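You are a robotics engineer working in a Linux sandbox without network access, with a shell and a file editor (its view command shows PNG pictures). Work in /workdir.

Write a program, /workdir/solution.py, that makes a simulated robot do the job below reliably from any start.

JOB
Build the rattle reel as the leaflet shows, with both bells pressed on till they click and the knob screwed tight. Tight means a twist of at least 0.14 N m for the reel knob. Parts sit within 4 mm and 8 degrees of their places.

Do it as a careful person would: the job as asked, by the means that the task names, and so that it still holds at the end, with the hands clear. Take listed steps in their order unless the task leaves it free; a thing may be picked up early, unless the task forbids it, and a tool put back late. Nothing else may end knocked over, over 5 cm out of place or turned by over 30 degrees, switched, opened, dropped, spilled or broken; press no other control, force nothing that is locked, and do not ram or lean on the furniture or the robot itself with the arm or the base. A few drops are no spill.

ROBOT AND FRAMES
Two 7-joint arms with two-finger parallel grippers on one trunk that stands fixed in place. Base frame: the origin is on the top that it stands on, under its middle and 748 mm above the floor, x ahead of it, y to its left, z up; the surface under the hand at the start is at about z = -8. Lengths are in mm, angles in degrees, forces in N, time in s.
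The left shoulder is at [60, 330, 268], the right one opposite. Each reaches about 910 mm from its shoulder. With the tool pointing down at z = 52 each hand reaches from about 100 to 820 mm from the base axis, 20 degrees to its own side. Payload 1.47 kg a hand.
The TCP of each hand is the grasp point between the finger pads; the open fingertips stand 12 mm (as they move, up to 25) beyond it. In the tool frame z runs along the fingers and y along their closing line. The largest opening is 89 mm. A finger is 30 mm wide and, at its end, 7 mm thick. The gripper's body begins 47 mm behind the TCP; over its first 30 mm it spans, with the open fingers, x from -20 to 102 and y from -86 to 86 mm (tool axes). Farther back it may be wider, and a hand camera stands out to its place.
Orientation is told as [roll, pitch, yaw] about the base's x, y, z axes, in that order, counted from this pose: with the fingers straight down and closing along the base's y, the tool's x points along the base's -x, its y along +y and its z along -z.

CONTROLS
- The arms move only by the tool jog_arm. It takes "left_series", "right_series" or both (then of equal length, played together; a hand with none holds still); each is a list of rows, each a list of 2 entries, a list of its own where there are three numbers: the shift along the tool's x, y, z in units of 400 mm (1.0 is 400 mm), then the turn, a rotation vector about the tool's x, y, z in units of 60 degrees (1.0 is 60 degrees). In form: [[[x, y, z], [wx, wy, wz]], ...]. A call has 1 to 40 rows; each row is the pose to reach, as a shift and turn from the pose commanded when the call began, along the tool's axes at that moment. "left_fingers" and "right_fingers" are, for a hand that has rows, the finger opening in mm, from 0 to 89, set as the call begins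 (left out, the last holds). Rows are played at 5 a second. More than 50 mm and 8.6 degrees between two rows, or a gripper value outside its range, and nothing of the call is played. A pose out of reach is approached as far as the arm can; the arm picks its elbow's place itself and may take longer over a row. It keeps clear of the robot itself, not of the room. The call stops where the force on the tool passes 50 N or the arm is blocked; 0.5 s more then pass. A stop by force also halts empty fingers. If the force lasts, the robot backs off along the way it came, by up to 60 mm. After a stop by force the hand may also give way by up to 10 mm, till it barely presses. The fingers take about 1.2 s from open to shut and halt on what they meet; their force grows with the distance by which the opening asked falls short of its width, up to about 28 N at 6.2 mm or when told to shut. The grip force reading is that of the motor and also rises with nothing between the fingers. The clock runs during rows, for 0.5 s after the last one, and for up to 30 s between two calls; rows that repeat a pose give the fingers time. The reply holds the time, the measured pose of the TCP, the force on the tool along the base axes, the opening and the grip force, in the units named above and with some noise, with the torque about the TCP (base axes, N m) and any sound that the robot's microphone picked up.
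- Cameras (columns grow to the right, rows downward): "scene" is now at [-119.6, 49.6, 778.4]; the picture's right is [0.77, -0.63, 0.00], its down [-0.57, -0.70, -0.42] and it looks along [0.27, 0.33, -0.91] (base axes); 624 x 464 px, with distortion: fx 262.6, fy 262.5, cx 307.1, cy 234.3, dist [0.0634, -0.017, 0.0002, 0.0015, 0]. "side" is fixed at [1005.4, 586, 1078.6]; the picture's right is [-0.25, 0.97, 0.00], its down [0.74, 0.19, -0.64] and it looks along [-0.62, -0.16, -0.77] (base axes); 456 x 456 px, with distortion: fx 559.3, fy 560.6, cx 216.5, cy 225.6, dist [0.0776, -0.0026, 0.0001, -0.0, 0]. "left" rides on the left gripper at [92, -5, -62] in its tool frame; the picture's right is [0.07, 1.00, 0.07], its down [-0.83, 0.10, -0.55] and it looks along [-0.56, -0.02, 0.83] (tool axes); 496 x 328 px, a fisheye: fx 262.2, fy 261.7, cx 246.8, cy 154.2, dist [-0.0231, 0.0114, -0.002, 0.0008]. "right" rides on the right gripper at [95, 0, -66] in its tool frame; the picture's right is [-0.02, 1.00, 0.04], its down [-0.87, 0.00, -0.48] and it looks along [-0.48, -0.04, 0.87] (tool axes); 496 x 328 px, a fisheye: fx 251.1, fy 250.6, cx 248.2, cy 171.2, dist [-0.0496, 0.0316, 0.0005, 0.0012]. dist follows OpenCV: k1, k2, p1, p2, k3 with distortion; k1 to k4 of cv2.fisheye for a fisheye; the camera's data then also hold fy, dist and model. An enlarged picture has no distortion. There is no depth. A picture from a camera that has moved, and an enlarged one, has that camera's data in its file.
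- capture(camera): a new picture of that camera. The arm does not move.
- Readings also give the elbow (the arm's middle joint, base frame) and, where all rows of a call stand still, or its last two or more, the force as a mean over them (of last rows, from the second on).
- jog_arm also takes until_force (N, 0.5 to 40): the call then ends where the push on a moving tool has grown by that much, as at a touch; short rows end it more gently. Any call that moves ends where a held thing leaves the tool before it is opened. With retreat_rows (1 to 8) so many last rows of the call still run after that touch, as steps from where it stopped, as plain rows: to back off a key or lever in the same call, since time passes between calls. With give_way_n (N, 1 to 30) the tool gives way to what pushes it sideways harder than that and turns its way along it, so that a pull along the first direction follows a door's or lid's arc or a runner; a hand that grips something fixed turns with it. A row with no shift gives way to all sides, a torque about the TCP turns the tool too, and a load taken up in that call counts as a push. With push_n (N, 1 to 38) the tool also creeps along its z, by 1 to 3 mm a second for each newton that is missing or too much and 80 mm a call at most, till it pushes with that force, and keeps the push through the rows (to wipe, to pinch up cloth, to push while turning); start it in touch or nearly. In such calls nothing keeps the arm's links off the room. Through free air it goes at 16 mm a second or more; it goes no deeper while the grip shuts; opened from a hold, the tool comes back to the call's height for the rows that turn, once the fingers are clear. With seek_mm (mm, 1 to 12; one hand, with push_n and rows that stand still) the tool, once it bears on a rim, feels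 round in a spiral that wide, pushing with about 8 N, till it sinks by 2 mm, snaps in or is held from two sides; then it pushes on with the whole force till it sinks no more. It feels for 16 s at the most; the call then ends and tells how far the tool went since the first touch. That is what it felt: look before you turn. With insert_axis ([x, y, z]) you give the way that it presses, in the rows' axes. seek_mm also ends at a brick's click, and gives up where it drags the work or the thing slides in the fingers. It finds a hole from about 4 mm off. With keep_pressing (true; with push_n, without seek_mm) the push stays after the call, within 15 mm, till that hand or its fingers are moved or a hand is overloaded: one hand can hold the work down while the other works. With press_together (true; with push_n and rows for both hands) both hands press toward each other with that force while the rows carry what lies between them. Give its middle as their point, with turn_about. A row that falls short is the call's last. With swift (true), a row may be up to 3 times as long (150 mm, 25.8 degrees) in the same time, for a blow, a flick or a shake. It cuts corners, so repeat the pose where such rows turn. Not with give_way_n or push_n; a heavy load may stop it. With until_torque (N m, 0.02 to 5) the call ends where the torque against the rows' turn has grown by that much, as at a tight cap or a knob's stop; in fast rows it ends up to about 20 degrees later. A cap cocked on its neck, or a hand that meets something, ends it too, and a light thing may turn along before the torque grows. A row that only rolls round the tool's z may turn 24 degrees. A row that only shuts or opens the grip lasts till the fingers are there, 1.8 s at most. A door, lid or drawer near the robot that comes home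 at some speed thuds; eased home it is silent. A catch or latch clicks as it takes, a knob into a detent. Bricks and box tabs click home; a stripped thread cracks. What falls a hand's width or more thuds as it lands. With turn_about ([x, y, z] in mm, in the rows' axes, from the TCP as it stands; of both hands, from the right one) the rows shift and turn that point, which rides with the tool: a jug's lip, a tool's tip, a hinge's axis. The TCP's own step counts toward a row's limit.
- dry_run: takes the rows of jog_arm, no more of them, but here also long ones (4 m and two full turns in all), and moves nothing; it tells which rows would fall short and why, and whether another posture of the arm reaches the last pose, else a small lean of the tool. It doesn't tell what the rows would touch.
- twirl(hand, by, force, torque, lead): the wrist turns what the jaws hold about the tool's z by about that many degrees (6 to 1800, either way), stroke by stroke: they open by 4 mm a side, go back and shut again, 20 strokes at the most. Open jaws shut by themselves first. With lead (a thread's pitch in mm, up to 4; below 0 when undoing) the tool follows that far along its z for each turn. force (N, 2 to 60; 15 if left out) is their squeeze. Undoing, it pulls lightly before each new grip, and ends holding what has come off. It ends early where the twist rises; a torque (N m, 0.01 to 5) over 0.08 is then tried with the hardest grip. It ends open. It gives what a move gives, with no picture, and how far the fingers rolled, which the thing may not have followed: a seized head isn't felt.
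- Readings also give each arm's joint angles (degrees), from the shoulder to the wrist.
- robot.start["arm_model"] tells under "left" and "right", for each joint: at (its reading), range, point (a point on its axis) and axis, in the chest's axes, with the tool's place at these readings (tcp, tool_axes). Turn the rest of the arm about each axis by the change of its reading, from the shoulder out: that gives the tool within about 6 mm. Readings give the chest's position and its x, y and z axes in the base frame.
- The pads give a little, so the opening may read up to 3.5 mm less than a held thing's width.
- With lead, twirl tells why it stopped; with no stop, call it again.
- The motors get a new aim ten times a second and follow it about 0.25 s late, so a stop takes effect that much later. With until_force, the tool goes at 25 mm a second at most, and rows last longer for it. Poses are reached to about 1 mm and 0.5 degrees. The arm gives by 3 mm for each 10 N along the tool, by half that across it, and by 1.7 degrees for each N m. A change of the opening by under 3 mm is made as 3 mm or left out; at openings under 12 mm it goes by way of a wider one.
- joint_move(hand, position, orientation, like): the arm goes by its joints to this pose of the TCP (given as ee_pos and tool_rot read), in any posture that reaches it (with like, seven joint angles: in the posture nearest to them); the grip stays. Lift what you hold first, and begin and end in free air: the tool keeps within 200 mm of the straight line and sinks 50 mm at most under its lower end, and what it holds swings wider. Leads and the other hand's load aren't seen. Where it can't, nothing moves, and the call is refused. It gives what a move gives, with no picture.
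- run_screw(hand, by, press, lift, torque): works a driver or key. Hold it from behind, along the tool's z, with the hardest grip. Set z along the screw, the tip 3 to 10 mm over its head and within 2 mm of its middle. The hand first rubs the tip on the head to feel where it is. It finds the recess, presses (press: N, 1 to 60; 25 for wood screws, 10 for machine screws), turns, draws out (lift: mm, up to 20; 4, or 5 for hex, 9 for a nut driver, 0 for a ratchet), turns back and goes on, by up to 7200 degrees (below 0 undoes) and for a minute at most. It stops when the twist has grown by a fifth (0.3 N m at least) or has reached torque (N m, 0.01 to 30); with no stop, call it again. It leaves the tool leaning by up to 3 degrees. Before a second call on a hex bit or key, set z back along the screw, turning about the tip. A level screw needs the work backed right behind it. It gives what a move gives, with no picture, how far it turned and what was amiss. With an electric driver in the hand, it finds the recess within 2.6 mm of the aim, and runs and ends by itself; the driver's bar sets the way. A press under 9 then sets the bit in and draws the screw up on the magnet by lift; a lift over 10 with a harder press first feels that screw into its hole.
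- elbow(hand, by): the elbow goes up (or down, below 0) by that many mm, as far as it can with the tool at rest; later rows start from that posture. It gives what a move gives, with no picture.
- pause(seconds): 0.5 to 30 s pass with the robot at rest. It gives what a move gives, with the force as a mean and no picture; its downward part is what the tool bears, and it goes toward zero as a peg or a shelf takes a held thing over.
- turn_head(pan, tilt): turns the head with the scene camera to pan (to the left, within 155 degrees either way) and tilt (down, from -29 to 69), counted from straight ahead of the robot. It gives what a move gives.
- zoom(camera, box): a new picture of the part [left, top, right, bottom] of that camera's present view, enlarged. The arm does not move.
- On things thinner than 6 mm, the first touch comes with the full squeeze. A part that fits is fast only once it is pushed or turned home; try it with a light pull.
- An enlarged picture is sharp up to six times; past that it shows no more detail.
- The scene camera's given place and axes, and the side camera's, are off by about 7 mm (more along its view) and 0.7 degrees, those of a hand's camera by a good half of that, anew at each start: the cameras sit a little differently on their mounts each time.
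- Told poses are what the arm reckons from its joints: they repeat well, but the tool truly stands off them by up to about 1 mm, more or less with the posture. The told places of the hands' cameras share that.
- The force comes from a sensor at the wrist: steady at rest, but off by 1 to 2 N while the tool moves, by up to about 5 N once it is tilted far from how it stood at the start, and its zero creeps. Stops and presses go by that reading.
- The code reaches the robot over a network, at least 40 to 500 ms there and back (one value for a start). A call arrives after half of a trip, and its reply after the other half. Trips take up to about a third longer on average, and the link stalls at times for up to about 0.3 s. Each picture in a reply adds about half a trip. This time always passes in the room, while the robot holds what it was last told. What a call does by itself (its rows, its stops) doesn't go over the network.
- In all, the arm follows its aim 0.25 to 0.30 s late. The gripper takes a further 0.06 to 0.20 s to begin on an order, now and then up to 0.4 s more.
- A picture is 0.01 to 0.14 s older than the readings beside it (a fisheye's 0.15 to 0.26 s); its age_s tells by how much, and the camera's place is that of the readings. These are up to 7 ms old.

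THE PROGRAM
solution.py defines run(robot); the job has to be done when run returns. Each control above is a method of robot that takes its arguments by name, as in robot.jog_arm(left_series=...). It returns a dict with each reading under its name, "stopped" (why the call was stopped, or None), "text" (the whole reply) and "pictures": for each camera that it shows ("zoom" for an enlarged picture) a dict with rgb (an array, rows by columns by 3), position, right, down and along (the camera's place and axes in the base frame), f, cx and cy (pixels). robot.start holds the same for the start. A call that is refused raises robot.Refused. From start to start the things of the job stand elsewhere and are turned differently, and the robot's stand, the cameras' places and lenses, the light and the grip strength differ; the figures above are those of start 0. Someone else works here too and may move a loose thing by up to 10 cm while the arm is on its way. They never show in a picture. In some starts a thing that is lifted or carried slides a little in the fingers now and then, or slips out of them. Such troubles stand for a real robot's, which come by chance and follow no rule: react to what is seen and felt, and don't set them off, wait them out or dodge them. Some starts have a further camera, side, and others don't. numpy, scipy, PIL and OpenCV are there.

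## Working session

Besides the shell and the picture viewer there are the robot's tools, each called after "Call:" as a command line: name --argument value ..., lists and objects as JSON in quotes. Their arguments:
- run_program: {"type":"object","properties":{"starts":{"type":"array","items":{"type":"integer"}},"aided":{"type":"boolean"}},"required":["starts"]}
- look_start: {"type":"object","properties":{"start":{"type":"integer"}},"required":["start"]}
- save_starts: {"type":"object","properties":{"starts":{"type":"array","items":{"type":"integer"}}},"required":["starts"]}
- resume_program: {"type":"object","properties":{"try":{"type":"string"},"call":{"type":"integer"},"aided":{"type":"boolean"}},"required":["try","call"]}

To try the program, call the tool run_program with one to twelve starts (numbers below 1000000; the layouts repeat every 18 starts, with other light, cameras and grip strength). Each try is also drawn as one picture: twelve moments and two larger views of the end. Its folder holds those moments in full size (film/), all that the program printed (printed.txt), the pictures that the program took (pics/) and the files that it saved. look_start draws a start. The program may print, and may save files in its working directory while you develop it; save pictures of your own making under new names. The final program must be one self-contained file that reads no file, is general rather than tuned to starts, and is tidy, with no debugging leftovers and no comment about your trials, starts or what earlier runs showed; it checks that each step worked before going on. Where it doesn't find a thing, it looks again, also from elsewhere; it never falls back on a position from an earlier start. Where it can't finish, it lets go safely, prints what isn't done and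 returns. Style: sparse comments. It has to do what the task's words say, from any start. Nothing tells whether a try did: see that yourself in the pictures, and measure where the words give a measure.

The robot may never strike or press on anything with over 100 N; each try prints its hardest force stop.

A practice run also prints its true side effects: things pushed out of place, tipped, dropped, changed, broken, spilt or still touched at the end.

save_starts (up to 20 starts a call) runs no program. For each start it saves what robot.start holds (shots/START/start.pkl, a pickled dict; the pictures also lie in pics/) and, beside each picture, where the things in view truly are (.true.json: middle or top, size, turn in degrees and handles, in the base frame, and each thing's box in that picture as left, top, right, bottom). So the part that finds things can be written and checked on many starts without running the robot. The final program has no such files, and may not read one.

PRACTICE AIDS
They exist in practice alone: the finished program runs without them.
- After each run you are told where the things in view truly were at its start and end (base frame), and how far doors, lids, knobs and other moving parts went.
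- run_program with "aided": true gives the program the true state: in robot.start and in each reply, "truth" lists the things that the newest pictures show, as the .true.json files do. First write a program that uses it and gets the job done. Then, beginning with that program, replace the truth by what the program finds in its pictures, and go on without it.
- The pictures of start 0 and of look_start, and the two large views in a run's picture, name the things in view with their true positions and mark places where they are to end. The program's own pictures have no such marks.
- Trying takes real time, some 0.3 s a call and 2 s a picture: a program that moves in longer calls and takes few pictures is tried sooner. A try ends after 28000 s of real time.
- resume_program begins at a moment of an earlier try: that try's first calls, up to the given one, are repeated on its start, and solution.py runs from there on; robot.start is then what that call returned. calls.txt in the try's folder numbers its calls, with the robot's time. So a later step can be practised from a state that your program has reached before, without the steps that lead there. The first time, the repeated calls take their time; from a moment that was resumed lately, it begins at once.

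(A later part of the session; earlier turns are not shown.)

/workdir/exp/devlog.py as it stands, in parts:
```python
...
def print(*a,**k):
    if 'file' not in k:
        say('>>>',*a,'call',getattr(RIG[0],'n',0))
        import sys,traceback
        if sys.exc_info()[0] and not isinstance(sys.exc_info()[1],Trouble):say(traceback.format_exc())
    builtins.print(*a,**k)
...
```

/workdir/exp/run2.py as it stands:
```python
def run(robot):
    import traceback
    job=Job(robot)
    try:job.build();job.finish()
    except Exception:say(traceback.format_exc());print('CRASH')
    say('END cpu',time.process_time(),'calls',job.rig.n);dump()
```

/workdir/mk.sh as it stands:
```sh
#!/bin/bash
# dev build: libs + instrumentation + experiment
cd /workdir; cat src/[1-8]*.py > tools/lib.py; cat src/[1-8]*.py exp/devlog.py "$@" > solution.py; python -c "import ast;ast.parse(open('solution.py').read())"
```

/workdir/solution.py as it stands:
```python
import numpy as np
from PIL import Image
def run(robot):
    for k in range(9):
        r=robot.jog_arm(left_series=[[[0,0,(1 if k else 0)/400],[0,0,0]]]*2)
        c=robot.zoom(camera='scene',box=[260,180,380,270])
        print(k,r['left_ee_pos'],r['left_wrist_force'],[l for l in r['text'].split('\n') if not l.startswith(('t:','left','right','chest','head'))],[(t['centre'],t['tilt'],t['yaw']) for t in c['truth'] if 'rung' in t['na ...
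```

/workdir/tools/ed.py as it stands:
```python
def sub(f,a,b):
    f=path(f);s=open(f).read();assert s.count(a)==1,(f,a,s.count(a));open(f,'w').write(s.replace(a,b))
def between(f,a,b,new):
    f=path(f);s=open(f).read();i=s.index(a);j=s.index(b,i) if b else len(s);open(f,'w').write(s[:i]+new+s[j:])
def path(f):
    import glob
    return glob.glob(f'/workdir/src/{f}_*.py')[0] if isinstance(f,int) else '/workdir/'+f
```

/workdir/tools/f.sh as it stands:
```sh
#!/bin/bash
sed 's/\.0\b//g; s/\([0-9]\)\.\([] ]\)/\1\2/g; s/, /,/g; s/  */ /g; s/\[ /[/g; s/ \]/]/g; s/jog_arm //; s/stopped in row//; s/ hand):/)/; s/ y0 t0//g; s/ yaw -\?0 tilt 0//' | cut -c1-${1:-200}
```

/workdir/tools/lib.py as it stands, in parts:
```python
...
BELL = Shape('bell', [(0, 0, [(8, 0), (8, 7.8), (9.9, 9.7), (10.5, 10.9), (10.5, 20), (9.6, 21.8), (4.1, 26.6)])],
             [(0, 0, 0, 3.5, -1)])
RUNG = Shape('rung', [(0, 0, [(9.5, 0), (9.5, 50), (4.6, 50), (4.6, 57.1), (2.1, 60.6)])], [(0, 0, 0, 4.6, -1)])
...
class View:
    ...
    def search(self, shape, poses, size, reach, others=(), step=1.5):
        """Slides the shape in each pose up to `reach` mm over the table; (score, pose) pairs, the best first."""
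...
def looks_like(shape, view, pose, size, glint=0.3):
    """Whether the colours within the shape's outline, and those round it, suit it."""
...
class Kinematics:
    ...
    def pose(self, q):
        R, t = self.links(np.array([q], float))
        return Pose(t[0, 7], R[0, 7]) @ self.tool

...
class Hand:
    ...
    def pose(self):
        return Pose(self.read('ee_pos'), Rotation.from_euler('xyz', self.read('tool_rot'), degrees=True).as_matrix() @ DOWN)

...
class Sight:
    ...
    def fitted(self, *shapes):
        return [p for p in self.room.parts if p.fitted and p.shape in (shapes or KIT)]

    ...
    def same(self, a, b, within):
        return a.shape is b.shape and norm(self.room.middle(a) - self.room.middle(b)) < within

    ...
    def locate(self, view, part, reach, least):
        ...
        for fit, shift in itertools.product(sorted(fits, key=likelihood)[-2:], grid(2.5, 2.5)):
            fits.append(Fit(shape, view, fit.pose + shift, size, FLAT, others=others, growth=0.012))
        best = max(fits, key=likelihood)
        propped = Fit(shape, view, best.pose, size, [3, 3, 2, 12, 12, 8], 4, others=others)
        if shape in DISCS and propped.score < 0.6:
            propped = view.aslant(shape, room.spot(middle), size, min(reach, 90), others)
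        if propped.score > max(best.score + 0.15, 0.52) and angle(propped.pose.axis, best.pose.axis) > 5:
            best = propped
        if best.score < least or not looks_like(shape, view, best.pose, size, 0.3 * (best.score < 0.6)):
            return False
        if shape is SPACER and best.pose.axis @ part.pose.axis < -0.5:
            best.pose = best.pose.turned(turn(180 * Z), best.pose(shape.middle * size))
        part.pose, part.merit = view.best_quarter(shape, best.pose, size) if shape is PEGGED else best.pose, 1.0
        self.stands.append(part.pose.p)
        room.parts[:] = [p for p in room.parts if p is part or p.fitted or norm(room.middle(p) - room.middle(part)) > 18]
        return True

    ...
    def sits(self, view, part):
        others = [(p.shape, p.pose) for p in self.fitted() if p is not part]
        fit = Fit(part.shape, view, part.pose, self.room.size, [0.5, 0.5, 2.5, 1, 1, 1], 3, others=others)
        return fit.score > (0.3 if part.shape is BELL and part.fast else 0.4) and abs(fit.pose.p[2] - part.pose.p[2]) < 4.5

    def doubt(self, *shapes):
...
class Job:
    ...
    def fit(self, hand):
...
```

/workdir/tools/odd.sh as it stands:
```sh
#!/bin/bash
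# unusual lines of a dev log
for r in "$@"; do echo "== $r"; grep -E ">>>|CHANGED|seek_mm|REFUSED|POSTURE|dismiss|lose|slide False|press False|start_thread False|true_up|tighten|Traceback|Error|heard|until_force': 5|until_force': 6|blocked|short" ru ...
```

Call:
resume_program --try "043_start267" --call 370 --aided true

```text
start 267: the program ran to its end; ended at 694 s after 18 calls; force stops 0; side effects: reel rung2 is still touched; picture: runs/052_start267/film.png
truly, at the start (base frame, mm): reel wall plate middle [248.0, -8.0, 53.0], turned -89.0 degrees; axle spacer middle [343.0, 40.0, 0.0], turned 132.0 degrees; pegged disc middle [95.0, 200.0, 7.0], turned -28.0 degrees; reel rung middle [443.0, -183.0, 22.0], turned 56.0 degrees; reel rung middle [430.0, -108.0, 22.0], turned -36.0 degrees; reel rung middle [122.0, -62.0, 22.0], turned -19.0 degrees; reel rung middle [382.0, -10.0, 22.0], turned 118.0 degrees; cover disc middle [386.0, 248.0, 5.0], turned -21.0 degrees; sleigh bell middle [292.0, 101.0, 3.0], turned -36.0 degrees; sleigh bell middle [167.0, -179.0, 3.0], turned 64.0 degrees; reel knob middle [393.0, 75.0, 3.0], turned 164.0 degrees; reel leaflet middle [588.0, -80.0, 127.0], turned -91.0 degrees
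truly, at the end (base frame, mm): reel wall plate middle [247.0, -7.0, 53.0], turned -89.0 degrees; pegged disc middle [247.0, -7.0, 38.0], turned -99.0 degrees; reel rung middle [241.0, -43.0, 63.0], turned -27.0 degrees; reel rung middle [430.0, -108.0, 22.0], turned -36.0 degrees; reel rung middle [254.0, 31.0, 61.0], turned -164.0 degrees; reel rung middle [210.0, 0.0, 62.0], turned 153.0 degrees; cover disc middle [386.0, 248.0, 5.0], turned -21.0 degrees; sleigh bell middle [229.0, 19.0, 45.0], turned 13.0 degrees; sleigh bell middle [265.0, -32.0, 46.0], turned -30.0 degrees; reel knob middle [393.0, 75.0, 3.0], turned 164.0 degrees; reel leaflet middle [588.0, -80.0, 127.0], turned -91.0 degrees; decoy wing middle [173.0, -394.0, 5.0], turned -124.0 degrees
0 [253.3, 31.4, 90.0] [-0.9, -2.2, 1.4] [] [([247.0, -7.0, 38.0], 1, -100.0), ([240.0, -44.0, 62.0], 1, -27.0), ([430.0, -108.0, 22.0], 0, -36.0), ([254.0, 31.0, 68.0], 0, -164.0), ([209.0, 0.0, 62.0], 1, 153.0)]
1 [253.1, 31.6, 88.8] [-0.6, -1.5, 0.6] [] [([247.0, -7.0, 38.0], 0, -100.0), ([240.0, -44.0, 62.0], 0, -27.0), ([430.0, -108.0, 22.0], 0, -36.0), ([254.0, 31.0, 67.0], 0, -164.0), ([209.0, 0.0, 62.0], 0, 153.0)]
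2 [253.1, 31.3, 87.9] [-0.6, -1.1, 0.3] [] [([247.0, -7.0, 38.0], 0, -100.0), ([240.0, -44.0, 62.0], 0, -27.0), ([430.0, -108.0, 22.0], 0, -36.0), ([254.0, 31.0, 66.0], 0, -164.0), ([209.0, 0.0, 62.0], 0, 153.0)]
3 [253.2, 31.7, 86.7] [-0.5, -1.3, 0.5] [] [([247.0, -7.0, 38.0], 0, -100.0), ([240.0, -44.0, 62.0], 0, -27.0), ([430.0, -108.0, 22.0], 0, -36.0), ([254.0, 31.0, 65.0], 0, -164.0), ([209.0, 0.0, 62.0], 0, 153.0)]
4 [253.0, 31.3, 85.8] [-0.7, -1.1, 0.4] [] [([247.0, -7.0, 38.0], 0, -100.0), ([240.0, -44.0, 62.0], 0, -27.0), ([430.0, -108.0, 22.0], 0, -36.0), ([254.0, 31.0, 64.0], 0, -164.0), ([209.0, 0.0, 62.0], 0, 153.0)]
5 [253.0, 31.6, 84.5] [-0.6, -1.3, 0.2] [] [([247.0, -7.0, 38.0], 0, -100.0), ([240.0, -44.0, 62.0], 0, -27.0), ([430.0, -108.0, 22.0], 0, -36.0), ([254.0, 31.0, 63.0], 0, -164.0), ([209.0, 0.0, 62.0], 0, 153.0)]
6 [253.1, 31.5, 83.6] [-0.8, -1.1, 0.8] [] [([247.0, -7.0, 38.0], 0, -100.0), ([240.0, -44.0, 62.0], 0, -27.0), ([430.0, -108.0, 22.0], 0, -36.0), ([254.0, 31.0, 62.0], 0, -164.0), ([209.0, 0.0, 62.0], 0, 153.0)]
7 [253.2, 31.3, 83.1] [-0.7, -1.2, 2.0] [] [([247.0, -7.0, 38.0], 1, -100.0), ([240.0, -44.0, 62.0], 1, -27.0), ([430.0, -108.0, 22.0], 0, -36.0), ([254.0, 31.0, 61.0], 0, -164.0), ([209.0, 0.0, 62.0], 1, 153.0)]
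8 [253.1, 31.2, 82.9] [-1.1, -1.2, 2.8] [] [([247.0, -7.0, 38.0], 2, -99.0), ([241.0, -43.0, 63.0], 2, -27.0), ([430.0, -108.0, 22.0], 0, -36.0), ([254.0, 31.0, 61.0], 0, -164.0), ([210.0, 0.0, 62.0], 2, 153.0)]
```

```bash
cd /workdir && python - <<'E'
import sys;sys.path.insert(0,'tools')
from ed import *
sub(70,"""        if best.score < least or not looks_like(shape, view, best.pose, size, 0.3 * (best.score < 0.6)):
            return False
""","""        known = any(self.same(best, other, 8) for other in self.fitted())
        if known or best.score < least or not looks_like(shape, view, best.pose, size, 0.3 * (best.score < 0.6)):
            return False
""")
E
./mk.sh exp/res3.py; sed -n 428,440p runs/043_start267/calls.txt
```

```text
428 772.4 s jog_arm
429 774.0 s jog_arm
430 777.2 s jog_arm
431 778.4 s jog_arm
432 780.1 s jog_arm
433 782.7 s jog_arm
434 782.8 s zoom
435 784.8 s jog_arm
436 785.8 s joint_move
437 785.8 s zoom
438 789.4 s jog_arm
439 790.4 s jog_arm
440 793.3 s jog_arm
```

Call:
resume_program --try "043_start267" --call 434 --aided true

```text
start 267: the program ran to its end; ended at 1408 s after 258 calls; force stops 0; side effects: none; picture: runs/053_start267/film.png
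truly, at the start (base frame, mm): reel wall plate middle [248.0, -8.0, 53.0], turned -89.0 degrees; axle spacer middle [343.0, 40.0, 0.0], turned 132.0 degrees; pegged disc middle [95.0, 200.0, 7.0], turned -28.0 degrees; reel rung middle [443.0, -183.0, 22.0], turned 56.0 degrees; reel rung middle [430.0, -108.0, 22.0], turned -36.0 degrees; reel rung middle [122.0, -62.0, 22.0], turned -19.0 degrees; reel rung middle [382.0, -10.0, 22.0], turned 118.0 degrees; cover disc middle [386.0, 248.0, 5.0], turned -21.0 degrees; sleigh bell middle [292.0, 101.0, 3.0], turned -36.0 degrees; sleigh bell middle [167.0, -179.0, 3.0], turned 64.0 degrees; reel knob middle [393.0, 75.0, 3.0], turned 164.0 degrees; reel leaflet middle [588.0, -80.0, 127.0], turned -91.0 degrees
truly, at the end (base frame, mm): reel wall plate middle [247.0, -8.0, 53.0], turned -89.0 degrees; pegged disc middle [247.0, -7.0, 38.0], turned -98.0 degrees; reel rung middle [242.0, -44.0, 62.0], turned -25.0 degrees; reel rung middle [285.0, -12.0, 62.0], turned 46.0 degrees; reel rung middle [252.0, 31.0, 62.0], turned -164.0 degrees; reel rung middle [42.0, 43.0, 2.0], turned 22.0 degrees; cover disc middle [354.0, -202.0, 5.0], turned 70.0 degrees; sleigh bell middle [228.0, 18.0, 46.0], turned 15.0 degrees; sleigh bell middle [266.0, -32.0, 46.0], turned -29.0 degrees; reel knob middle [393.0, 75.0, 3.0], turned 164.0 degrees
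Setback: the rung is not where it seemed to be
Setback: the rung is not where it seemed to be
Setback: no hand gets at the rung
Setback: no rung is to be seen
Setback: the rung is not where it seemed to be
Setback: no hand gets at the rung
Setback: no hand gets at the rung
Setback: no hand gets at the rung
Setback: no hand gets at the rung
Not done: rung, cover disc, knob
```

```bash
cd /workdir && cut -c1-200 runs/053_start267/out.txt | grep -v POSTURE | head -75
```

```text
[792] scan v 0 knob[399.  89.]t0 0.80; bell[294.   1.]t94 0.64; bell[339.  -8.]t138 0.55
[792] seeded [('wall plate', True), ('knob', False), ('spacer', True), ('pegged disc', True), ('bell', True), ('bell', True), ('rung', True), ('rung', True), ('rung', True), ('rung', True), ('cover di
[838] adjust [246.81  -7.12  -6.92] 0.9547
[850]   #33 jog_arm {'until_force': 3} stopped in row 15 (right hand): touch [246.9, -7.2, 137.4] F [0.1, 0.0, 0.7] T [-0.05, 0.05, 0.02]
[857] feel [246.86  -7.17 113.57] 113.04136013499786
[857] adjust [246.8   -7.06  -7.48] 0.9550
[857] calib right [-2.42  1.77 -3.69] [0.   0.54 0.11] size 0.9550 table -7.48 [246.8  -7.1  -7.5] yaw -89.2 tilt 0.0 scene err [-0.2  -0.06 -0.48]  ERR[-0.2 -0.1 -0.2] y-0 t0
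[858] scan v 13 knob[392.  75.]t0 0.67
[862] reel v 16 [245.5  -6.3  -7.4] yaw -89.2 tilt 0.1 wa0.67 re0.59  ERR[-1.4  0.7 -0.1] y-0 t0  ERR[-1.7  0.5  0.3] y1 t0
[862]    sits v 16 rung UNDER [241. -44.  33.] True 0.82 n 71 dz 0.6
[862]    sits v 16 rung UNDER [283. -11.  33.] True 0.79 n 61 dz -0.1
[862]    sits v 16 rung UNDER [250.  31.  34.] True 0.41 n 16 dz 0.9
[862]    sits v 16 rung UNDER [207.  -2.  34.] False 0.09 n 43 dz 1.1
[862] seated v 16 rung 0.09 dz 1.1  ERR[-1.2 -0.6  0. ] y0 t0
[867] reel v 17 [247.2  -8.6  -7.7] yaw -89.2 tilt 0.2 wa0.73 re0.60  ERR[ 0.2 -1.4 -0.5] y-0 t0  ERR[-0.7 -0.5 -0.1] y-0 t0
[867]    sits v 17 rung UNDER [209.  -2.  33.] False 0.10 n 68 dz 0.5
[872] reel v 18 [246.8  -7.5  -8.3] yaw -89.4 tilt 0.1 wa0.71 re0.64  ERR[-0.2 -0.4 -1.1] y-0 t0  ERR[-0.7 -1.  -1. ] y-0 t0
[872]    sits v 18 rung UNDER [209.  -2.  32.] False 0.13 n 68 dz -0.4
[878] reel v 19 [246.7  -7.3  -7.5] yaw -89.1 tilt 0.1 wa0.73 re0.59  ERR[-0.3 -0.2 -0.2] y-0 t0  ERR[-1.2  0.7  0.1] y-0 t0
[878]    sits v 19 rung UNDER [208.  -1.  33.] False 0.06 n 69 dz 0.2
[878] dismiss v 19 rung [208.1  -0.9  33.3] yaw -98.2 tilt 0.3 wa0.73 re0.59 ru0.06  ERR[-43.9 -31.8   0.2] y0 t0
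[878] seek rung [208.1  -0.9  33.3] yaw -98.2 tilt 0.3
[882] scan v 20 knob[392.  75.]t0 0.77
[903] search_reel v 25
[903] sought [] TRUE [([242.0, -44.0, 62.0], 0), ([285.0, -12.0, 62.0], 0), ([252.0, 31.0, 62.0], 0), ([42.0, 43.0, 2.0], 90)]
[903] >>> Setback: the rung is not where it seemed to be call 63
[903] PICK cover disc lay right cost 7.7 lean 0 [ 60. -16.   0. 139.  -0.  57.  69.] call 63
[915] inspect v 26 cover disc [245.9  -7.5  80.9] yaw -97.8 tilt 0.3 moved [ 0.2 -1.4] co0.67  ERR[-1.1 -0.4  0.3] y0 t0
[927] load v 27 cove shift [ 1.6  0.2 -1.3] turn [ 0.4  0.3 -0. ] 0.63 24.8 prior  ERR[-1.2 -0.3 -0.3] y0 t0 now  ERR[-1.2 -0.3 -0.3] y0 t0
[932] load v 28 cove shift [0.1 0.6 1. ] turn [ 0.5 -0.3  0.1] 0.64 24.8 prior  ERR[-1.  -0.  -0.9] y-0 t0 now  ERR[-1.  -0.  -0.9] y-0 t0
[941]   #78 jog_arm {'until_force': 4} stopped in row 10 (right hand): touch [353.7, -201.0, 30.2] F [0.1, 0.2, -0.1] T [-0.04, 0.01, 0.01]
[946] reel v 29 [245.6  -7.6  -7.7] yaw -89.3 tilt 0.2 wa0.76 re0.72  ERR[-1.2  0.4 -0.4] y-0 t0  ERR[-1.2 -0.2 -0.7] y0 t0
[946]    sits v 29 bell  [265. -32.  32.] True 0.72 n 50 dz -1.3
[946]    sits v 29 bell  [227.  18.  33.] True 0.76 n 56 dz -0.9
[946]    sits v 29 rung  [241. -45.  33.] True 0.83 n 130 dz -1.4
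[946]    sits v 29 rung  [283. -12.  32.] True 0.83 n 105 dz -1.2
[946]    sits v 29 rung  [251.  31.  32.] True 0.83 n 145 dz -0.4
[946] seated v 29 bell 0.83 dz -0.4  ERR[-1.  -0.4 -1. ] y0 t0
[954] scan v 30 knob[392.  75.]t0 0.77; cove[ 353. -201.]t0 1.00
[963] scan v 33 cove[ 353. -201.]t0 1.00; knob[392.  75.]t0 0.77
[972] scan v 36 cove[ 353. -201.]t0 1.00; knob[392.  75.]t0 0.77
[986] scan v 39 cove[ 359. -191.]t0 0.67; knob[401.  89.]t0 0.79; rung[313.  -1.]t0 0.52
[998] dismiss v 45 rung [312.7  -1.2  -7.5] yaw -0.0 tilt 0.0 ru0.84  ERR[ 27.7  10.8 -40.5] y0 t0
[998] seek rung [312.7  -1.2  -7.5] yaw -0.0 tilt 0.0
[1001] scan v 46 knob[392.  75.]t0 0.74; rung[41. 42.]t90 0.54; cove[ 359. -191.]t0 0.67
[1024] search_reel v 51
[1024] sought [(array([41., 42.,  2.]), 90, 0.54)] TRUE [([242.0, -44.0, 62.0], 0), ([285.0, -12.0, 62.0], 0), ([252.0, 31.0, 62.0], 0), ([42.0, 43.0, 2.0], 90)]
[1024] >>> Setback: the rung is not where it seemed to be call 117
[1033] inspect v 52 rung [51.2 15.7  1.6] yaw 112.1 tilt 90.0 moved [-0.3  0.4] ru0.71  ERR[-1.7 -0.5 -0.4] y90 t90
[1033] >>> Setback: no hand gets at the rung call 119
[1033] seek rung [51.2 15.7  1.6] yaw 112.1 tilt 90.0
[1064] scan v 53 cove[ 353. -200.]t0 0.75; knob[392.  75.]t0 0.74
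[1064] sought [] TRUE [([242.0, -44.0, 62.0], 0), ([285.0, -12.0, 62.0], 0), ([252.0, 31.0, 62.0], 0), ([42.0, 43.0, 2.0], 90)]
[1071] scan v 56 cove[ 353. -200.]t0 0.75; knob[392.  75.]t0 0.74
[1078] scan v 59 cove[ 353. -202.]t0 0.80; knob[392.  76.]t0 0.71
[1086] scan v 62 knob[391.  75.]t0 0.79; cove[ 353. -202.]t0 0.80
[1094] scan v 65 cove[ 358. -191.]t0 0.67; knob[401.  89.]t0 0.80
[1110] scan v 71 cove[ 358. -191.]t0 0.67; knob[401.  89.]t0 0.80
[1136] search_reel v 76
[1146] scan v 77 cove[ 350. -201.]t0 0.73; knob[401.  89.]t0 0.80
[1154] scan v 80 cove[ 350. -201.]t0 0.73; knob[401.  89.]t0 0.80
[1160] scan v 83 cove[ 352. -201.]t0 0.65; knob[401.  89.]t0 0.80
[1160] >>> Setback: no rung is to be seen call 164
[1167] scan v 86 cove[ 355. -202.]t0 0.65; knob[392.  75.]t0 0.72
[1171] scan v 89 cove[ 355. -202.]t0 0.65; knob[392.  75.]t0 0.72
[1177] scan v 92 cove[ 355. -202.]t0 0.65; knob[392.  75.]t0 0.72
[1184] scan v 95 cove[ 358. -191.]t0 0.67; knob[401.  89.]t0 0.80; rung[313.  -1.]t0 0.53
[1196] dismiss v 101 rung [312.7  -1.3  -7.5] yaw -0.0 tilt 0.0 ru0.84  ERR[ 27.7  10.7 -40.5] y0 t0
[1196] seek rung [312.7  -1.3  -7.5] yaw -0.0 tilt 0.0
[1200] scan v 102 knob[392.  75.]t0 0.74; cove[ 358. -191.]t0 0.67
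[1225] search_reel v 107
[1225] sought [] TRUE [([242.0, -44.0, 62.0], 0), ([285.0, -12.0, 62.0], 0), ([252.0, 31.0, 62.0], 0), ([42.0, 43.0, 2.0], 90)]
[1225] >>> Setback: the rung is not where it seemed to be call 193
[1232] scan v 108 cove[ 353. -202.]t0 0.79; knob[393.  76.]t0 0.72
[1238] scan v 111 knob[391.  77.]t0 0.83; cove[ 353. -202.]t0 0.79
```

```bash
cd /workdir && python - <<'E'
import sys;sys.path.insert(0,'tools')
from ed import *
sub(70,"""        return fit.score > (0.3 if part.shape is BELL and part.fast else 0.4) and abs(fit.pose.p[2] - part.pose.p[2]) < 4.5
""","""        hidden = part.shape is RUNG and len(fit.points) < 30
        least = 0.3 if part.shape is BELL and part.fast else 0.4
        return not hidden and fit.score > least and abs(fit.pose.p[2] - part.pose.p[2]) < 4.5
""")
E
./mk.sh exp/run2.py
```

```text
(no output)
```

Call:
run_program --starts '[180,181,183,184,189,191,193,196]' --aided true

```text
start 180: the program ran to its end; ended at 1025 s after 566 calls; force stops 0; side effects: none; picture: runs/054_start180/film.png
truly, at the start (base frame, mm): reel wall plate middle [259.0, 419.0, 54.0], turned -178.0 degrees; axle spacer middle [378.0, 450.0, -1.0], turned 127.0 degrees; pegged disc middle [363.0, 659.0, 7.0], turned -179.0 degrees; reel rung middle [453.0, 270.0, 22.0], turned 128.0 degrees; reel rung middle [248.0, 205.0, 22.0], turned -108.0 degrees; reel rung middle [151.0, 99.0, 22.0], turned 101.0 degrees; reel rung middle [385.0, 173.0, 22.0], turned 15.0 degrees; cover disc middle [89.0, 562.0, 5.0], turned -13.0 degrees; sleigh bell middle [424.0, 106.0, 2.0], turned 6.0 degrees; sleigh bell middle [38.0, 103.0, 2.0], turned 34.0 degrees; reel knob middle [404.0, 266.0, 2.0], turned 28.0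 degrees; decoy back middle [410.0, -79.0, 16.0], turned -95.0 degrees; label feeder middle [107.0, 1007.0, 27.0], turned -86.0 degrees; decoy wing middle [329.0, -107.0, 4.0], turned -91.0 degrees; reel leaflet middle [585.0, 377.0, 128.0], turned -85.0 degrees; decoy wing middle [225.0, -50.0, 4.0], turned -136.0 degrees
truly, at the end (base frame, mm): reel wall plate middle [255.0, 473.0, 54.0], turned -174.0 degrees; axle spacer middle [255.0, 474.0, 17.0], turned 147.0 degrees; pegged disc middle [255.0, 474.0, 38.0], turned -168.0 degrees; reel rung middle [293.0, 481.0, 62.0], turned -44.0 degrees; reel rung middle [217.0, 466.0, 62.0], turned -82.0 degrees; reel rung middle [263.0, 436.0, 62.0], turned -7.0 degrees; reel rung middle [247.0, 512.0, 62.0], turned 12.0 degrees; cover disc middle [255.0, 474.0, 94.0], turned -79.0 degrees; sleigh bell middle [273.0, 501.0, 46.0], turned 151.0 degrees; sleigh bell middle [237.0, 447.0, 46.0], turned 117.0 degrees; reel knob middle [255.0, 473.0, 118.0], turned -136.0 degrees
Setback: the plate is not where it was
The reel is built: both bells clicked and the knob is tight.

start 181: the program ran to its end; ended at 965 s after 524 calls; force stops 0; side effects: none; picture: runs/054_start181/film.png
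truly, at the start (base frame, mm): reel wall plate middle [324.0, -1.0, 52.0], turned -101.0 degrees; axle spacer middle [195.0, -151.0, -3.0], turned 117.0 degrees; pegged disc middle [358.0, 270.0, 5.0], turned -174.0 degrees; reel rung middle [345.0, -171.0, 20.0], turned 73.0 degrees; reel rung middle [219.0, 85.0, 20.0], turned -35.0 degrees; reel rung middle [382.0, -112.0, 20.0], turned 34.0 degrees; reel rung middle [204.0, -248.0, 20.0], turned -15.0 degrees; cover disc middle [222.0, 203.0, 3.0], turned 86.0 degrees; sleigh bell middle [129.0, 29.0, 0.0], turned -133.0 degrees; sleigh bell middle [150.0, -88.0, 0.0], turned -127.0 degrees; reel knob middle [351.0, 168.0, 0.0], turned 53.0 degrees; reel leaflet middle [605.0, -82.0, 131.0], turned -88.0 degrees
truly, at the end (base frame, mm): reel wall plate middle [328.0, -2.0, 52.0], turned -98.0 degrees; axle spacer middle [328.0, -2.0, 15.0], turned 140.0 degrees; pegged disc middle [329.0, -1.0, 36.0], turned 81.0 degrees; reel rung middle [322.0, -40.0, 60.0], turned 67.0 degrees; reel rung middle [335.0, 37.0, 60.0], turned 45.0 degrees; reel rung middle [290.0, 5.0, 60.0], turned 61.0 degrees; reel rung middle [367.0, -8.0, 60.0], turned 34.0 degrees; cover disc middle [328.0, -1.0, 92.0], turned -9.0 degrees; sleigh bell middle [310.0, 25.0, 44.0], turned 61.0 degrees; sleigh bell middle [347.0, -28.0, 44.0], turned -9.0 degrees; reel knob middle [328.0, -2.0, 116.0], turned -32.0 degrees
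The reel is built: both bells clicked and the knob is tight.

start 183: the program ran to its end; ended at 1166 s after 546 calls; force stops 0; side effects: none; picture: runs/054_start183/film.png
truly, at the start (base frame, mm): reel wall plate middle [267.0, 55.0, 54.0], turned -24.0 degrees; axle spacer middle [88.0, -51.0, 0.0], turned -63.0 degrees; pegged disc middle [282.0, 227.0, 8.0], turned -73.0 degrees; reel rung middle [107.0, -230.0, 23.0], turned 66.0 degrees; reel rung middle [440.0, -214.0, 23.0], turned 9.0 degrees; reel rung middle [350.0, -91.0, 23.0], turned -138.0 degrees; reel rung middle [224.0, -95.0, 23.0], turned -53.0 degrees; cover disc middle [440.0, 393.0, 6.0], turned -68.0 degrees; sleigh bell middle [457.0, 85.0, 3.0], turned -16.0 degrees; sleigh bell middle [156.0, 285.0, 3.0], turned -38.0 degrees; reel knob middle [62.0, -150.0, 3.0], turned -23.0 degrees; reel leaflet middle [594.0, 63.0, 121.0], turned -91.0 degrees; decoy back middle [377.0, -348.0, 14.0], turned -109.0 degrees; decoy wing middle [258.0, -358.0, 6.0], turned -126.0 degrees; decoy wing middle [197.0, -329.0, 6.0], turned -122.0 degrees
truly, at the end (base frame, mm): reel wall plate middle [268.0, 53.0, 54.0], turned -20.0 degrees; axle spacer middle [268.0, 53.0, 17.0], turned 5.0 degrees; pegged disc middle [268.0, 53.0, 39.0], turned 161.0 degrees; reel rung middle [256.0, 17.0, 63.0], turned -43.0 degrees; reel rung middle [305.0, 41.0, 63.0], turned 80.0 degrees; reel rung middle [281.0, 90.0, 63.0], turned -82.0 degrees; reel rung middle [232.0, 65.0, 63.0], turned 19.0 degrees; cover disc middle [268.0, 53.0, 95.0], turned 161.0 degrees; sleigh bell middle [240.0, 39.0, 47.0], turned -72.0 degrees; sleigh bell middle [297.0, 67.0, 47.0], turned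 -53.0 degrees; reel knob middle [268.0, 53.0, 118.0], turned 169.0 degrees
The reel is built: both bells clicked and the knob is tight.

start 184: the program ran to its end; ended at 1088 s after 585 calls; force stops 0; side effects: none; picture: runs/054_start184/film.png
truly, at the start (base frame, mm): reel wall plate middle [246.0, -28.0, 61.0], turned -89.0 degrees; axle spacer middle [4.0, 83.0, 6.0], turned -22.0 degrees; pegged disc middle [152.0, 196.0, 14.0], turned -89.0 degrees; reel rung middle [337.0, -77.0, 29.0], turned 70.0 degrees; reel rung middle [331.0, -122.0, 29.0], turned -54.0 degrees; reel rung middle [346.0, -203.0, 29.0], turned 151.0 degrees; reel rung middle [231.0, -218.0, 29.0], turned 143.0 degrees; cover disc middle [333.0, 331.0, 12.0], turned 67.0 degrees; sleigh bell middle [194.0, -308.0, 9.0], turned -89.0 degrees; sleigh bell middle [141.0, -197.0, 9.0], turned 109.0 degrees; reel knob middle [71.0, -72.0, 9.0], turned 163.0 degrees; reel leaflet middle [528.0, -23.0, 137.0], turned -86.0 degrees; decoy wing middle [277.0, -443.0, 11.0], turned -80.0 degrees; decoy back middle [371.0, -522.0, 21.0], turned -84.0 degrees; decoy wing middle [179.0, -425.0, 11.0], turned -90.0 degrees; decoy leaflet middle [571.0, -701.0, 137.0], turned -86.0 degrees
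truly, at the end (base frame, mm): reel wall plate middle [248.0, -28.0, 61.0], turned -86.0 degrees; axle spacer middle [248.0, -29.0, 23.0], turned -166.0 degrees; pegged disc middle [248.0, -28.0, 45.0], turned -85.0 degrees; reel rung middle [244.0, 12.0, 70.0], turned 149.0 degrees; reel rung middle [288.0, -24.0, 70.0], turned -81.0 degrees; reel rung middle [251.0, -67.0, 70.0], turned -174.0 degrees; reel rung middle [209.0, -31.0, 70.0], turned -92.0 degrees; cover disc middle [248.0, -28.0, 103.0], turned -84.0 degrees; sleigh bell middle [223.0, -7.0, 54.0], turned 5.0 degrees; sleigh bell middle [273.0, -49.0, 54.0], turned 29.0 degrees; reel knob middle [248.0, -28.0, 127.0], turned -32.0 degrees
truly, parts that move: mailer right lid wing turns from 90 (shut) to 0 (open) degrees: 0 at the start, 0 to 0 on the way, 0 at the end
Setback: the bell is not in the fingers
The reel is built: both bells clicked and the knob is tight.

start 189: the program ran to its end; ended at 882 s after 499 calls; force stops 0; side effects: none; picture: runs/054_start189/film.png
truly, at the start (base frame, mm): reel wall plate middle [280.0, 254.0, 54.0], turned 172.0 degrees; axle spacer middle [282.0, 114.0, -1.0], turned 154.0 degrees; pegged disc middle [348.0, 595.0, 7.0], turned 109.0 degrees; reel rung middle [198.0, -4.0, 22.0], turned 41.0 degrees; reel rung middle [412.0, 207.0, 22.0], turned 59.0 degrees; reel rung middle [255.0, 58.0, 22.0], turned 159.0 degrees; reel rung middle [351.0, 339.0, 22.0], turned 37.0 degrees; cover disc middle [248.0, 425.0, 5.0], turned -61.0 degrees; sleigh bell middle [191.0, 93.0, 3.0], turned 174.0 degrees; sleigh bell middle [286.0, 27.0, 3.0], turned -15.0 degrees; reel knob middle [457.0, 260.0, 3.0], turned -85.0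 degrees; reel leaflet middle [605.0, 212.0, 133.0], turned -97.0 degrees; decoy wing middle [298.0, -191.0, 4.0], turned -90.0 degrees; decoy back middle [358.0, -257.0, 16.0], turned -95.0 degrees
truly, at the end (base frame, mm): reel wall plate middle [284.0, 255.0, 54.0], turned 177.0 degrees; axle spacer middle [284.0, 255.0, 17.0], turned -165.0 degrees; pegged disc middle [284.0, 255.0, 39.0], turned -6.0 degrees; reel rung middle [281.0, 217.0, 63.0], turned 49.0 degrees; reel rung middle [289.0, 294.0, 63.0], turned 23.0 degrees; reel rung middle [324.0, 251.0, 63.0], turned -27.0 degrees; reel rung middle [246.0, 259.0, 63.0], turned -14.0 degrees; cover disc middle [284.0, 255.0, 95.0], turned -6.0 degrees; sleigh bell middle [259.0, 235.0, 47.0], turned 24.0 degrees; sleigh bell middle [310.0, 276.0, 47.0], turned -164.0 degrees; reel knob middle [284.0, 255.0, 119.0], turned 138.0 degrees
The reel is built: both bells clicked and the knob is tight.

start 191: the program ran to its end; ended at 1174 s after 652 calls; force stops 0; side effects: none; picture: runs/054_start191/film.png
truly, at the start (base frame, mm): reel wall plate middle [231.0, 280.0, 52.0], turned -90.0 degrees; axle spacer middle [273.0, 425.0, -2.0], turned 84.0 degrees; pegged disc middle [456.0, 629.0, 6.0], turned 11.0 degrees; reel rung middle [151.0, 414.0, 21.0], turned 167.0 degrees; reel rung middle [393.0, 216.0, 21.0], turned -171.0 degrees; reel rung middle [87.0, 137.0, 21.0], turned 75.0 degrees; reel rung middle [71.0, 223.0, 21.0], turned -50.0 degrees; cover disc middle [118.0, 658.0, 4.0], turned -171.0 degrees; sleigh bell middle [366.0, 295.0, 2.0], turned -127.0 degrees; sleigh bell middle [334.0, 456.0, 2.0], turned -92.0 degrees; reel knob middle [184.0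, 451.0, 2.0], turned 87.0 degrees; decoy wing middle [318.0, -7.0, 4.0], turned -103.0 degrees; decoy back middle [413.0, -58.0, 16.0], turned -107.0 degrees; reel leaflet middle [573.0, 281.0, 117.0], turned -82.0 degrees; decoy wing middle [217.0, -46.0, 4.0], turned -95.0 degrees
truly, at the end (base frame, mm): reel wall plate middle [233.0, 287.0, 52.0], turned -90.0 degrees; axle spacer middle [232.0, 287.0, 16.0], turned 29.0 degrees; pegged disc middle [233.0, 287.0, 37.0], turned -91.0 degrees; reel rung middle [234.0, 325.0, 61.0], turned 114.0 degrees; reel rung middle [233.0, 249.0, 61.0], turned -111.0 degrees; reel rung middle [272.0, 287.0, 61.0], turned -3.0 degrees; reel rung middle [195.0, 288.0, 61.0], turned -25.0 degrees; cover disc middle [233.0, 287.0, 93.0], turned -1.0 degrees; sleigh bell middle [211.0, 310.0, 45.0], turned 45.0 degrees; sleigh bell middle [255.0, 264.0, 45.0], turned 15.0 degrees; reel knob middle [233.0, 287.0, 116.0], turned 166.0 degrees
The reel is built: both bells clicked and the knob is tight.

start 193: the program ran to its end; ended at 1024 s after 537 calls; force stops 0; side effects: none; picture: runs/054_start193/film.png
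truly, at the start (base frame, mm): reel wall plate middle [292.0, -4.0, 60.0], turned -90.0 degrees; axle spacer middle [149.0, -7.0, 6.0], turned 44.0 degrees; pegged disc middle [87.0, 188.0, 14.0], turned -174.0 degrees; reel rung middle [304.0, -270.0, 29.0], turned -86.0 degrees; reel rung middle [70.0, -101.0, 29.0], turned 163.0 degrees; reel rung middle [260.0, -165.0, 29.0], turned -53.0 degrees; reel rung middle [134.0, -212.0, 29.0], turned 109.0 degrees; cover disc middle [395.0, 220.0, 12.0], turned 44.0 degrees; sleigh bell middle [200.0, -110.0, 10.0], turned -60.0 degrees; sleigh bell middle [328.0, -111.0, 10.0], turned -171.0 degrees; reel knob middle [388.0, -67.0, 9.0], turned 16.0 degrees; reel leaflet middle [561.0, -93.0, 138.0], turned -77.0 degrees; decoy wing middle [365.0, -454.0, 12.0], turned -81.0 degrees; decoy wing middle [253.0, -436.0, 12.0], turned -63.0 degrees; decoy back middle [475.0, -513.0, 24.0], turned -64.0 degrees
truly, at the end (base frame, mm): reel wall plate middle [297.0, -7.0, 60.0], turned -86.0 degrees; axle spacer middle [297.0, -6.0, 24.0], turned 32.0 degrees; pegged disc middle [297.0, -7.0, 44.0], turned -85.0 degrees; reel rung middle [335.0, -3.0, 68.0], turned -52.0 degrees; reel rung middle [294.0, 31.0, 68.0], turned 152.0 degrees; reel rung middle [259.0, -10.0, 68.0], turned -108.0 degrees; reel rung middle [300.0, -44.0, 68.0], turned 98.0 degrees; cover disc middle [297.0, -7.0, 100.0], turned -85.0 degrees; sleigh bell middle [273.0, 14.0, 52.0], turned 84.0 degrees; sleigh bell middle [321.0, -27.0, 52.0], turned 113.0 degrees; reel knob middle [297.0, -7.0, 123.0], turned 24.0 degrees
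The reel is built: both bells clicked and the knob is tight.

start 196: the program ran to its end; ended at 933 s after 527 calls; force stops 0; side effects: none; picture: runs/054_start196/film.png
truly, at the start (base frame, mm): reel wall plate middle [174.0, -71.0, 54.0], turned -56.0 degrees; axle spacer middle [441.0, -86.0, 2.0], turned -23.0 degrees; pegged disc middle [437.0, 235.0, 9.0], turned -36.0 degrees; reel rung middle [345.0, 1.0, 24.0], turned 165.0 degrees; reel rung middle [397.0, -184.0, 24.0], turned -114.0 degrees; reel rung middle [316.0, -182.0, 24.0], turned -150.0 degrees; reel rung middle [281.0, -262.0, 24.0], turned 44.0 degrees; cover disc middle [240.0, 210.0, 8.0], turned 23.0 degrees; sleigh bell middle [335.0, -286.0, 5.0], turned -162.0 degrees; sleigh bell middle [447.0, 14.0, 5.0], turned -92.0 degrees; reel knob middle [393.0, -120.0, 5.0], turned 123.0 degrees; reel leaflet middle [611.0, -71.0, 122.0], turned -87.0 degrees; decoy wing middle [367.0, -425.0, 8.0], turned -81.0 degrees; decoy back middle [514.0, -531.0, 19.0], turned -137.0 degrees; decoy wing middle [253.0, -438.0, 8.0], turned -131.0 degrees; decoy tail middle [473.0, -660.0, 8.0], turned -74.0 degrees
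truly, at the end (base frame, mm): reel wall plate middle [175.0, -64.0, 54.0], turned -49.0 degrees; axle spacer middle [176.0, -64.0, 19.0], turned 14.0 degrees; pegged disc middle [175.0, -63.0, 39.0], turned 128.0 degrees; reel rung middle [152.0, -33.0, 62.0], turned -155.0 degrees; reel rung middle [205.0, -40.0, 62.0], turned -63.0 degrees; reel rung middle [198.0, -92.0, 62.0], turned 173.0 degrees; reel rung middle [146.0, -85.0, 62.0], turned 7.0 degrees; cover disc middle [175.0, -63.0, 93.0], turned -52.0 degrees; sleigh bell middle [145.0, -59.0, 47.0], turned -137.0 degrees; sleigh bell middle [206.0, -67.0, 47.0], turned 47.0 degrees; reel knob middle [175.0, -64.0, 115.0], turned 125.0 degrees
Setback: the bell is not in the fingers
The reel is built: both bells clicked and the knob is tight.
```

```bash
cd /workdir; grep -h "sits v" runs/054_*/out.txt | python -c "
import sys,re,collections
D=collections.defaultdict(list)
for l in sys.stdin:
    m=re.search(r'sits v \d+ (.*?)\[.*\] (True|False) ([\d.-]+) n (\d+) dz ([\d.-]+)',l)
    D[m[1].strip()].append((float(m[3]),int(m[4]),m[2][0]))
for k,v in D.items():
    v.sort();print(k,len(v),v[:14])
"; grep -n "lose\|Setback\|dismiss" runs/054_*/out.txt | cut -c1-220; W=150 tools/odd.sh 054_start180 | head -50
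```

```text
spacer 8 [(0.62, 80, 'T'), (0.68, 83, 'T'), (0.72, 82, 'T'), (0.73, 79, 'T'), (0.75, 85, 'T'), (0.76, 87, 'T'), (0.77, 80, 'T'), (0.8, 72, 'T')]
pegged disc 8 [(0.61, 518, 'T'), (0.62, 518, 'T'), (0.62, 519, 'T'), (0.63, 502, 'T'), (0.64, 521, 'T'), (0.68, 512, 'T'), (0.69, 504, 'T'), (0.73, 517, 'T')]
bell 98 [(0.35, 70, 'F'), (0.36, 73, 'T'), (0.37, 52, 'T'), (0.37, 55, 'F'), (0.39, 56, 'T'), (0.39, 61, 'T'), (0.41, 54, 'T'), (0.41, 56, 'T'), (0.42, 46, 'T'), (0.42, 54, 'T'), (0.44, 50, 'T'), (0.44, 68, 'T'), (0.46, 42, 'T'), (0.47, 48, 'T')]
rung 80 [(0.66, 140, 'T'), (0.69, 152, 'T'), (0.71, 85, 'T'), (0.71, 157, 'T'), (0.72, 67, 'T'), (0.73, 153, 'T'), (0.73, 153, 'T'), (0.74, 157, 'T'), (0.74, 158, 'T'), (0.75, 51, 'T'), (0.75, 92, 'T'), (0.75, 120, 'T'), (0.76, 155, 'T'), (0.77, 142, 'T')]
rung UNDER 73 [(0.0, 0, 'F'), (0.0, 0, 'F'), (0.0, 0, 'F'), (0.0, 3, 'F'), (0.06, 5, 'F'), (0.13, 5, 'F'), (0.14, 4, 'F'), (0.2, 19, 'F'), (0.22, 5, 'F'), (0.3, 16, 'F'), (0.31, 16, 'F'), (0.32, 14, 'F'), (0.32, 17, 'F'), (0.34, 14, 'F')]
cover disc 11 [(0.64, 354, 'T'), (0.66, 298, 'T'), (0.67, 318, 'T'), (0.68, 307, 'T'), (0.7, 325, 'T'), (0.71, 307, 'T'), (0.72, 313, 'T'), (0.74, 325, 'T'), (0.75, 328, 'T'), (0.76, 276, 'T'), (0.77, 355, 'T')]
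knob 16 [(0.6, 105, 'T'), (0.62, 99, 'T'), (0.65, 98, 'T'), (0.66, 100, 'T'), (0.68, 99, 'T'), (0.68, 100, 'T'), (0.68, 105, 'T'), (0.69, 98, 'T'), (0.69, 98, 'T'), (0.7, 99, 'T'), (0.7, 103, 'T'), (0.71, 98, 'T'), (0.71, 98, 'T'), (0.72, 99, 'T')]
runs/054_start180/out.txt:2:[62] lose v 12 ['wa0.79', 'wa0.77', 'wa0.79', 'wa0.73', 'wa0.14', 'wa0.13']  ERR[ 13.9 -67.6   2.8] y-2 t0
runs/054_start180/out.txt:3:[62] >>> Setback: the plate is not where it was call 27
runs/054_start184/out.txt:67:[473] >>> Setback: the bell is not in the fingers call 247
runs/054_start196/out.txt:59:[406] >>> Setback: the bell is not in the fingers call 211
== 054_start180
[62] lose v 12 ['wa0.79','wa0.77','wa0.79','wa0.73','wa0.14','wa0.13'] ERR[13.9 -67.6 2.8] y-2 t0
[62] >>> Setback: the plate is not where it was call 27
[437] #216 {} heard: snap [278.8,496,81.3] F [-2.2,-1.6,18] T [-0.13,0.03,0.01]
[568] #292 {} heard: snap [232.3,445.5,81.1] F [-3.7,-1.9,14.9] T [-0.11,-0.1,0.03]
[691] load v 82 rung shift [0.3 0.6 0.8] turn [0.4 0.5 -0] 0.79 18.5 CHANGED ERR[-1 -0.3 0.7] y0 t1
[779] load v 93 cove shift [2.1 0.3 -2] turn [-0 0.6 -0.1] 0.65 25.2 CHANGED ERR[1.5 0.2 -1] y-0 t0
[797] #430 {'until_force': 6}  12 (left) touch [253,470,118.1] F [-0.9,0.6,0.1] T [-0.11,-0.18,0.02]
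[828] true_up True [253.4 470.3 118.5] F [-1 0.8 0.1] T [-0.11 -0.14 0.03] call 448
[1014] tighten True [254.5 473.1 140.1] F [-2.9 -1.1 8.1] T [-0.2 -0.03 0.25] call 559
[1025] >>> The reel is built: both bells clicked and the knob is tight. call 566
```

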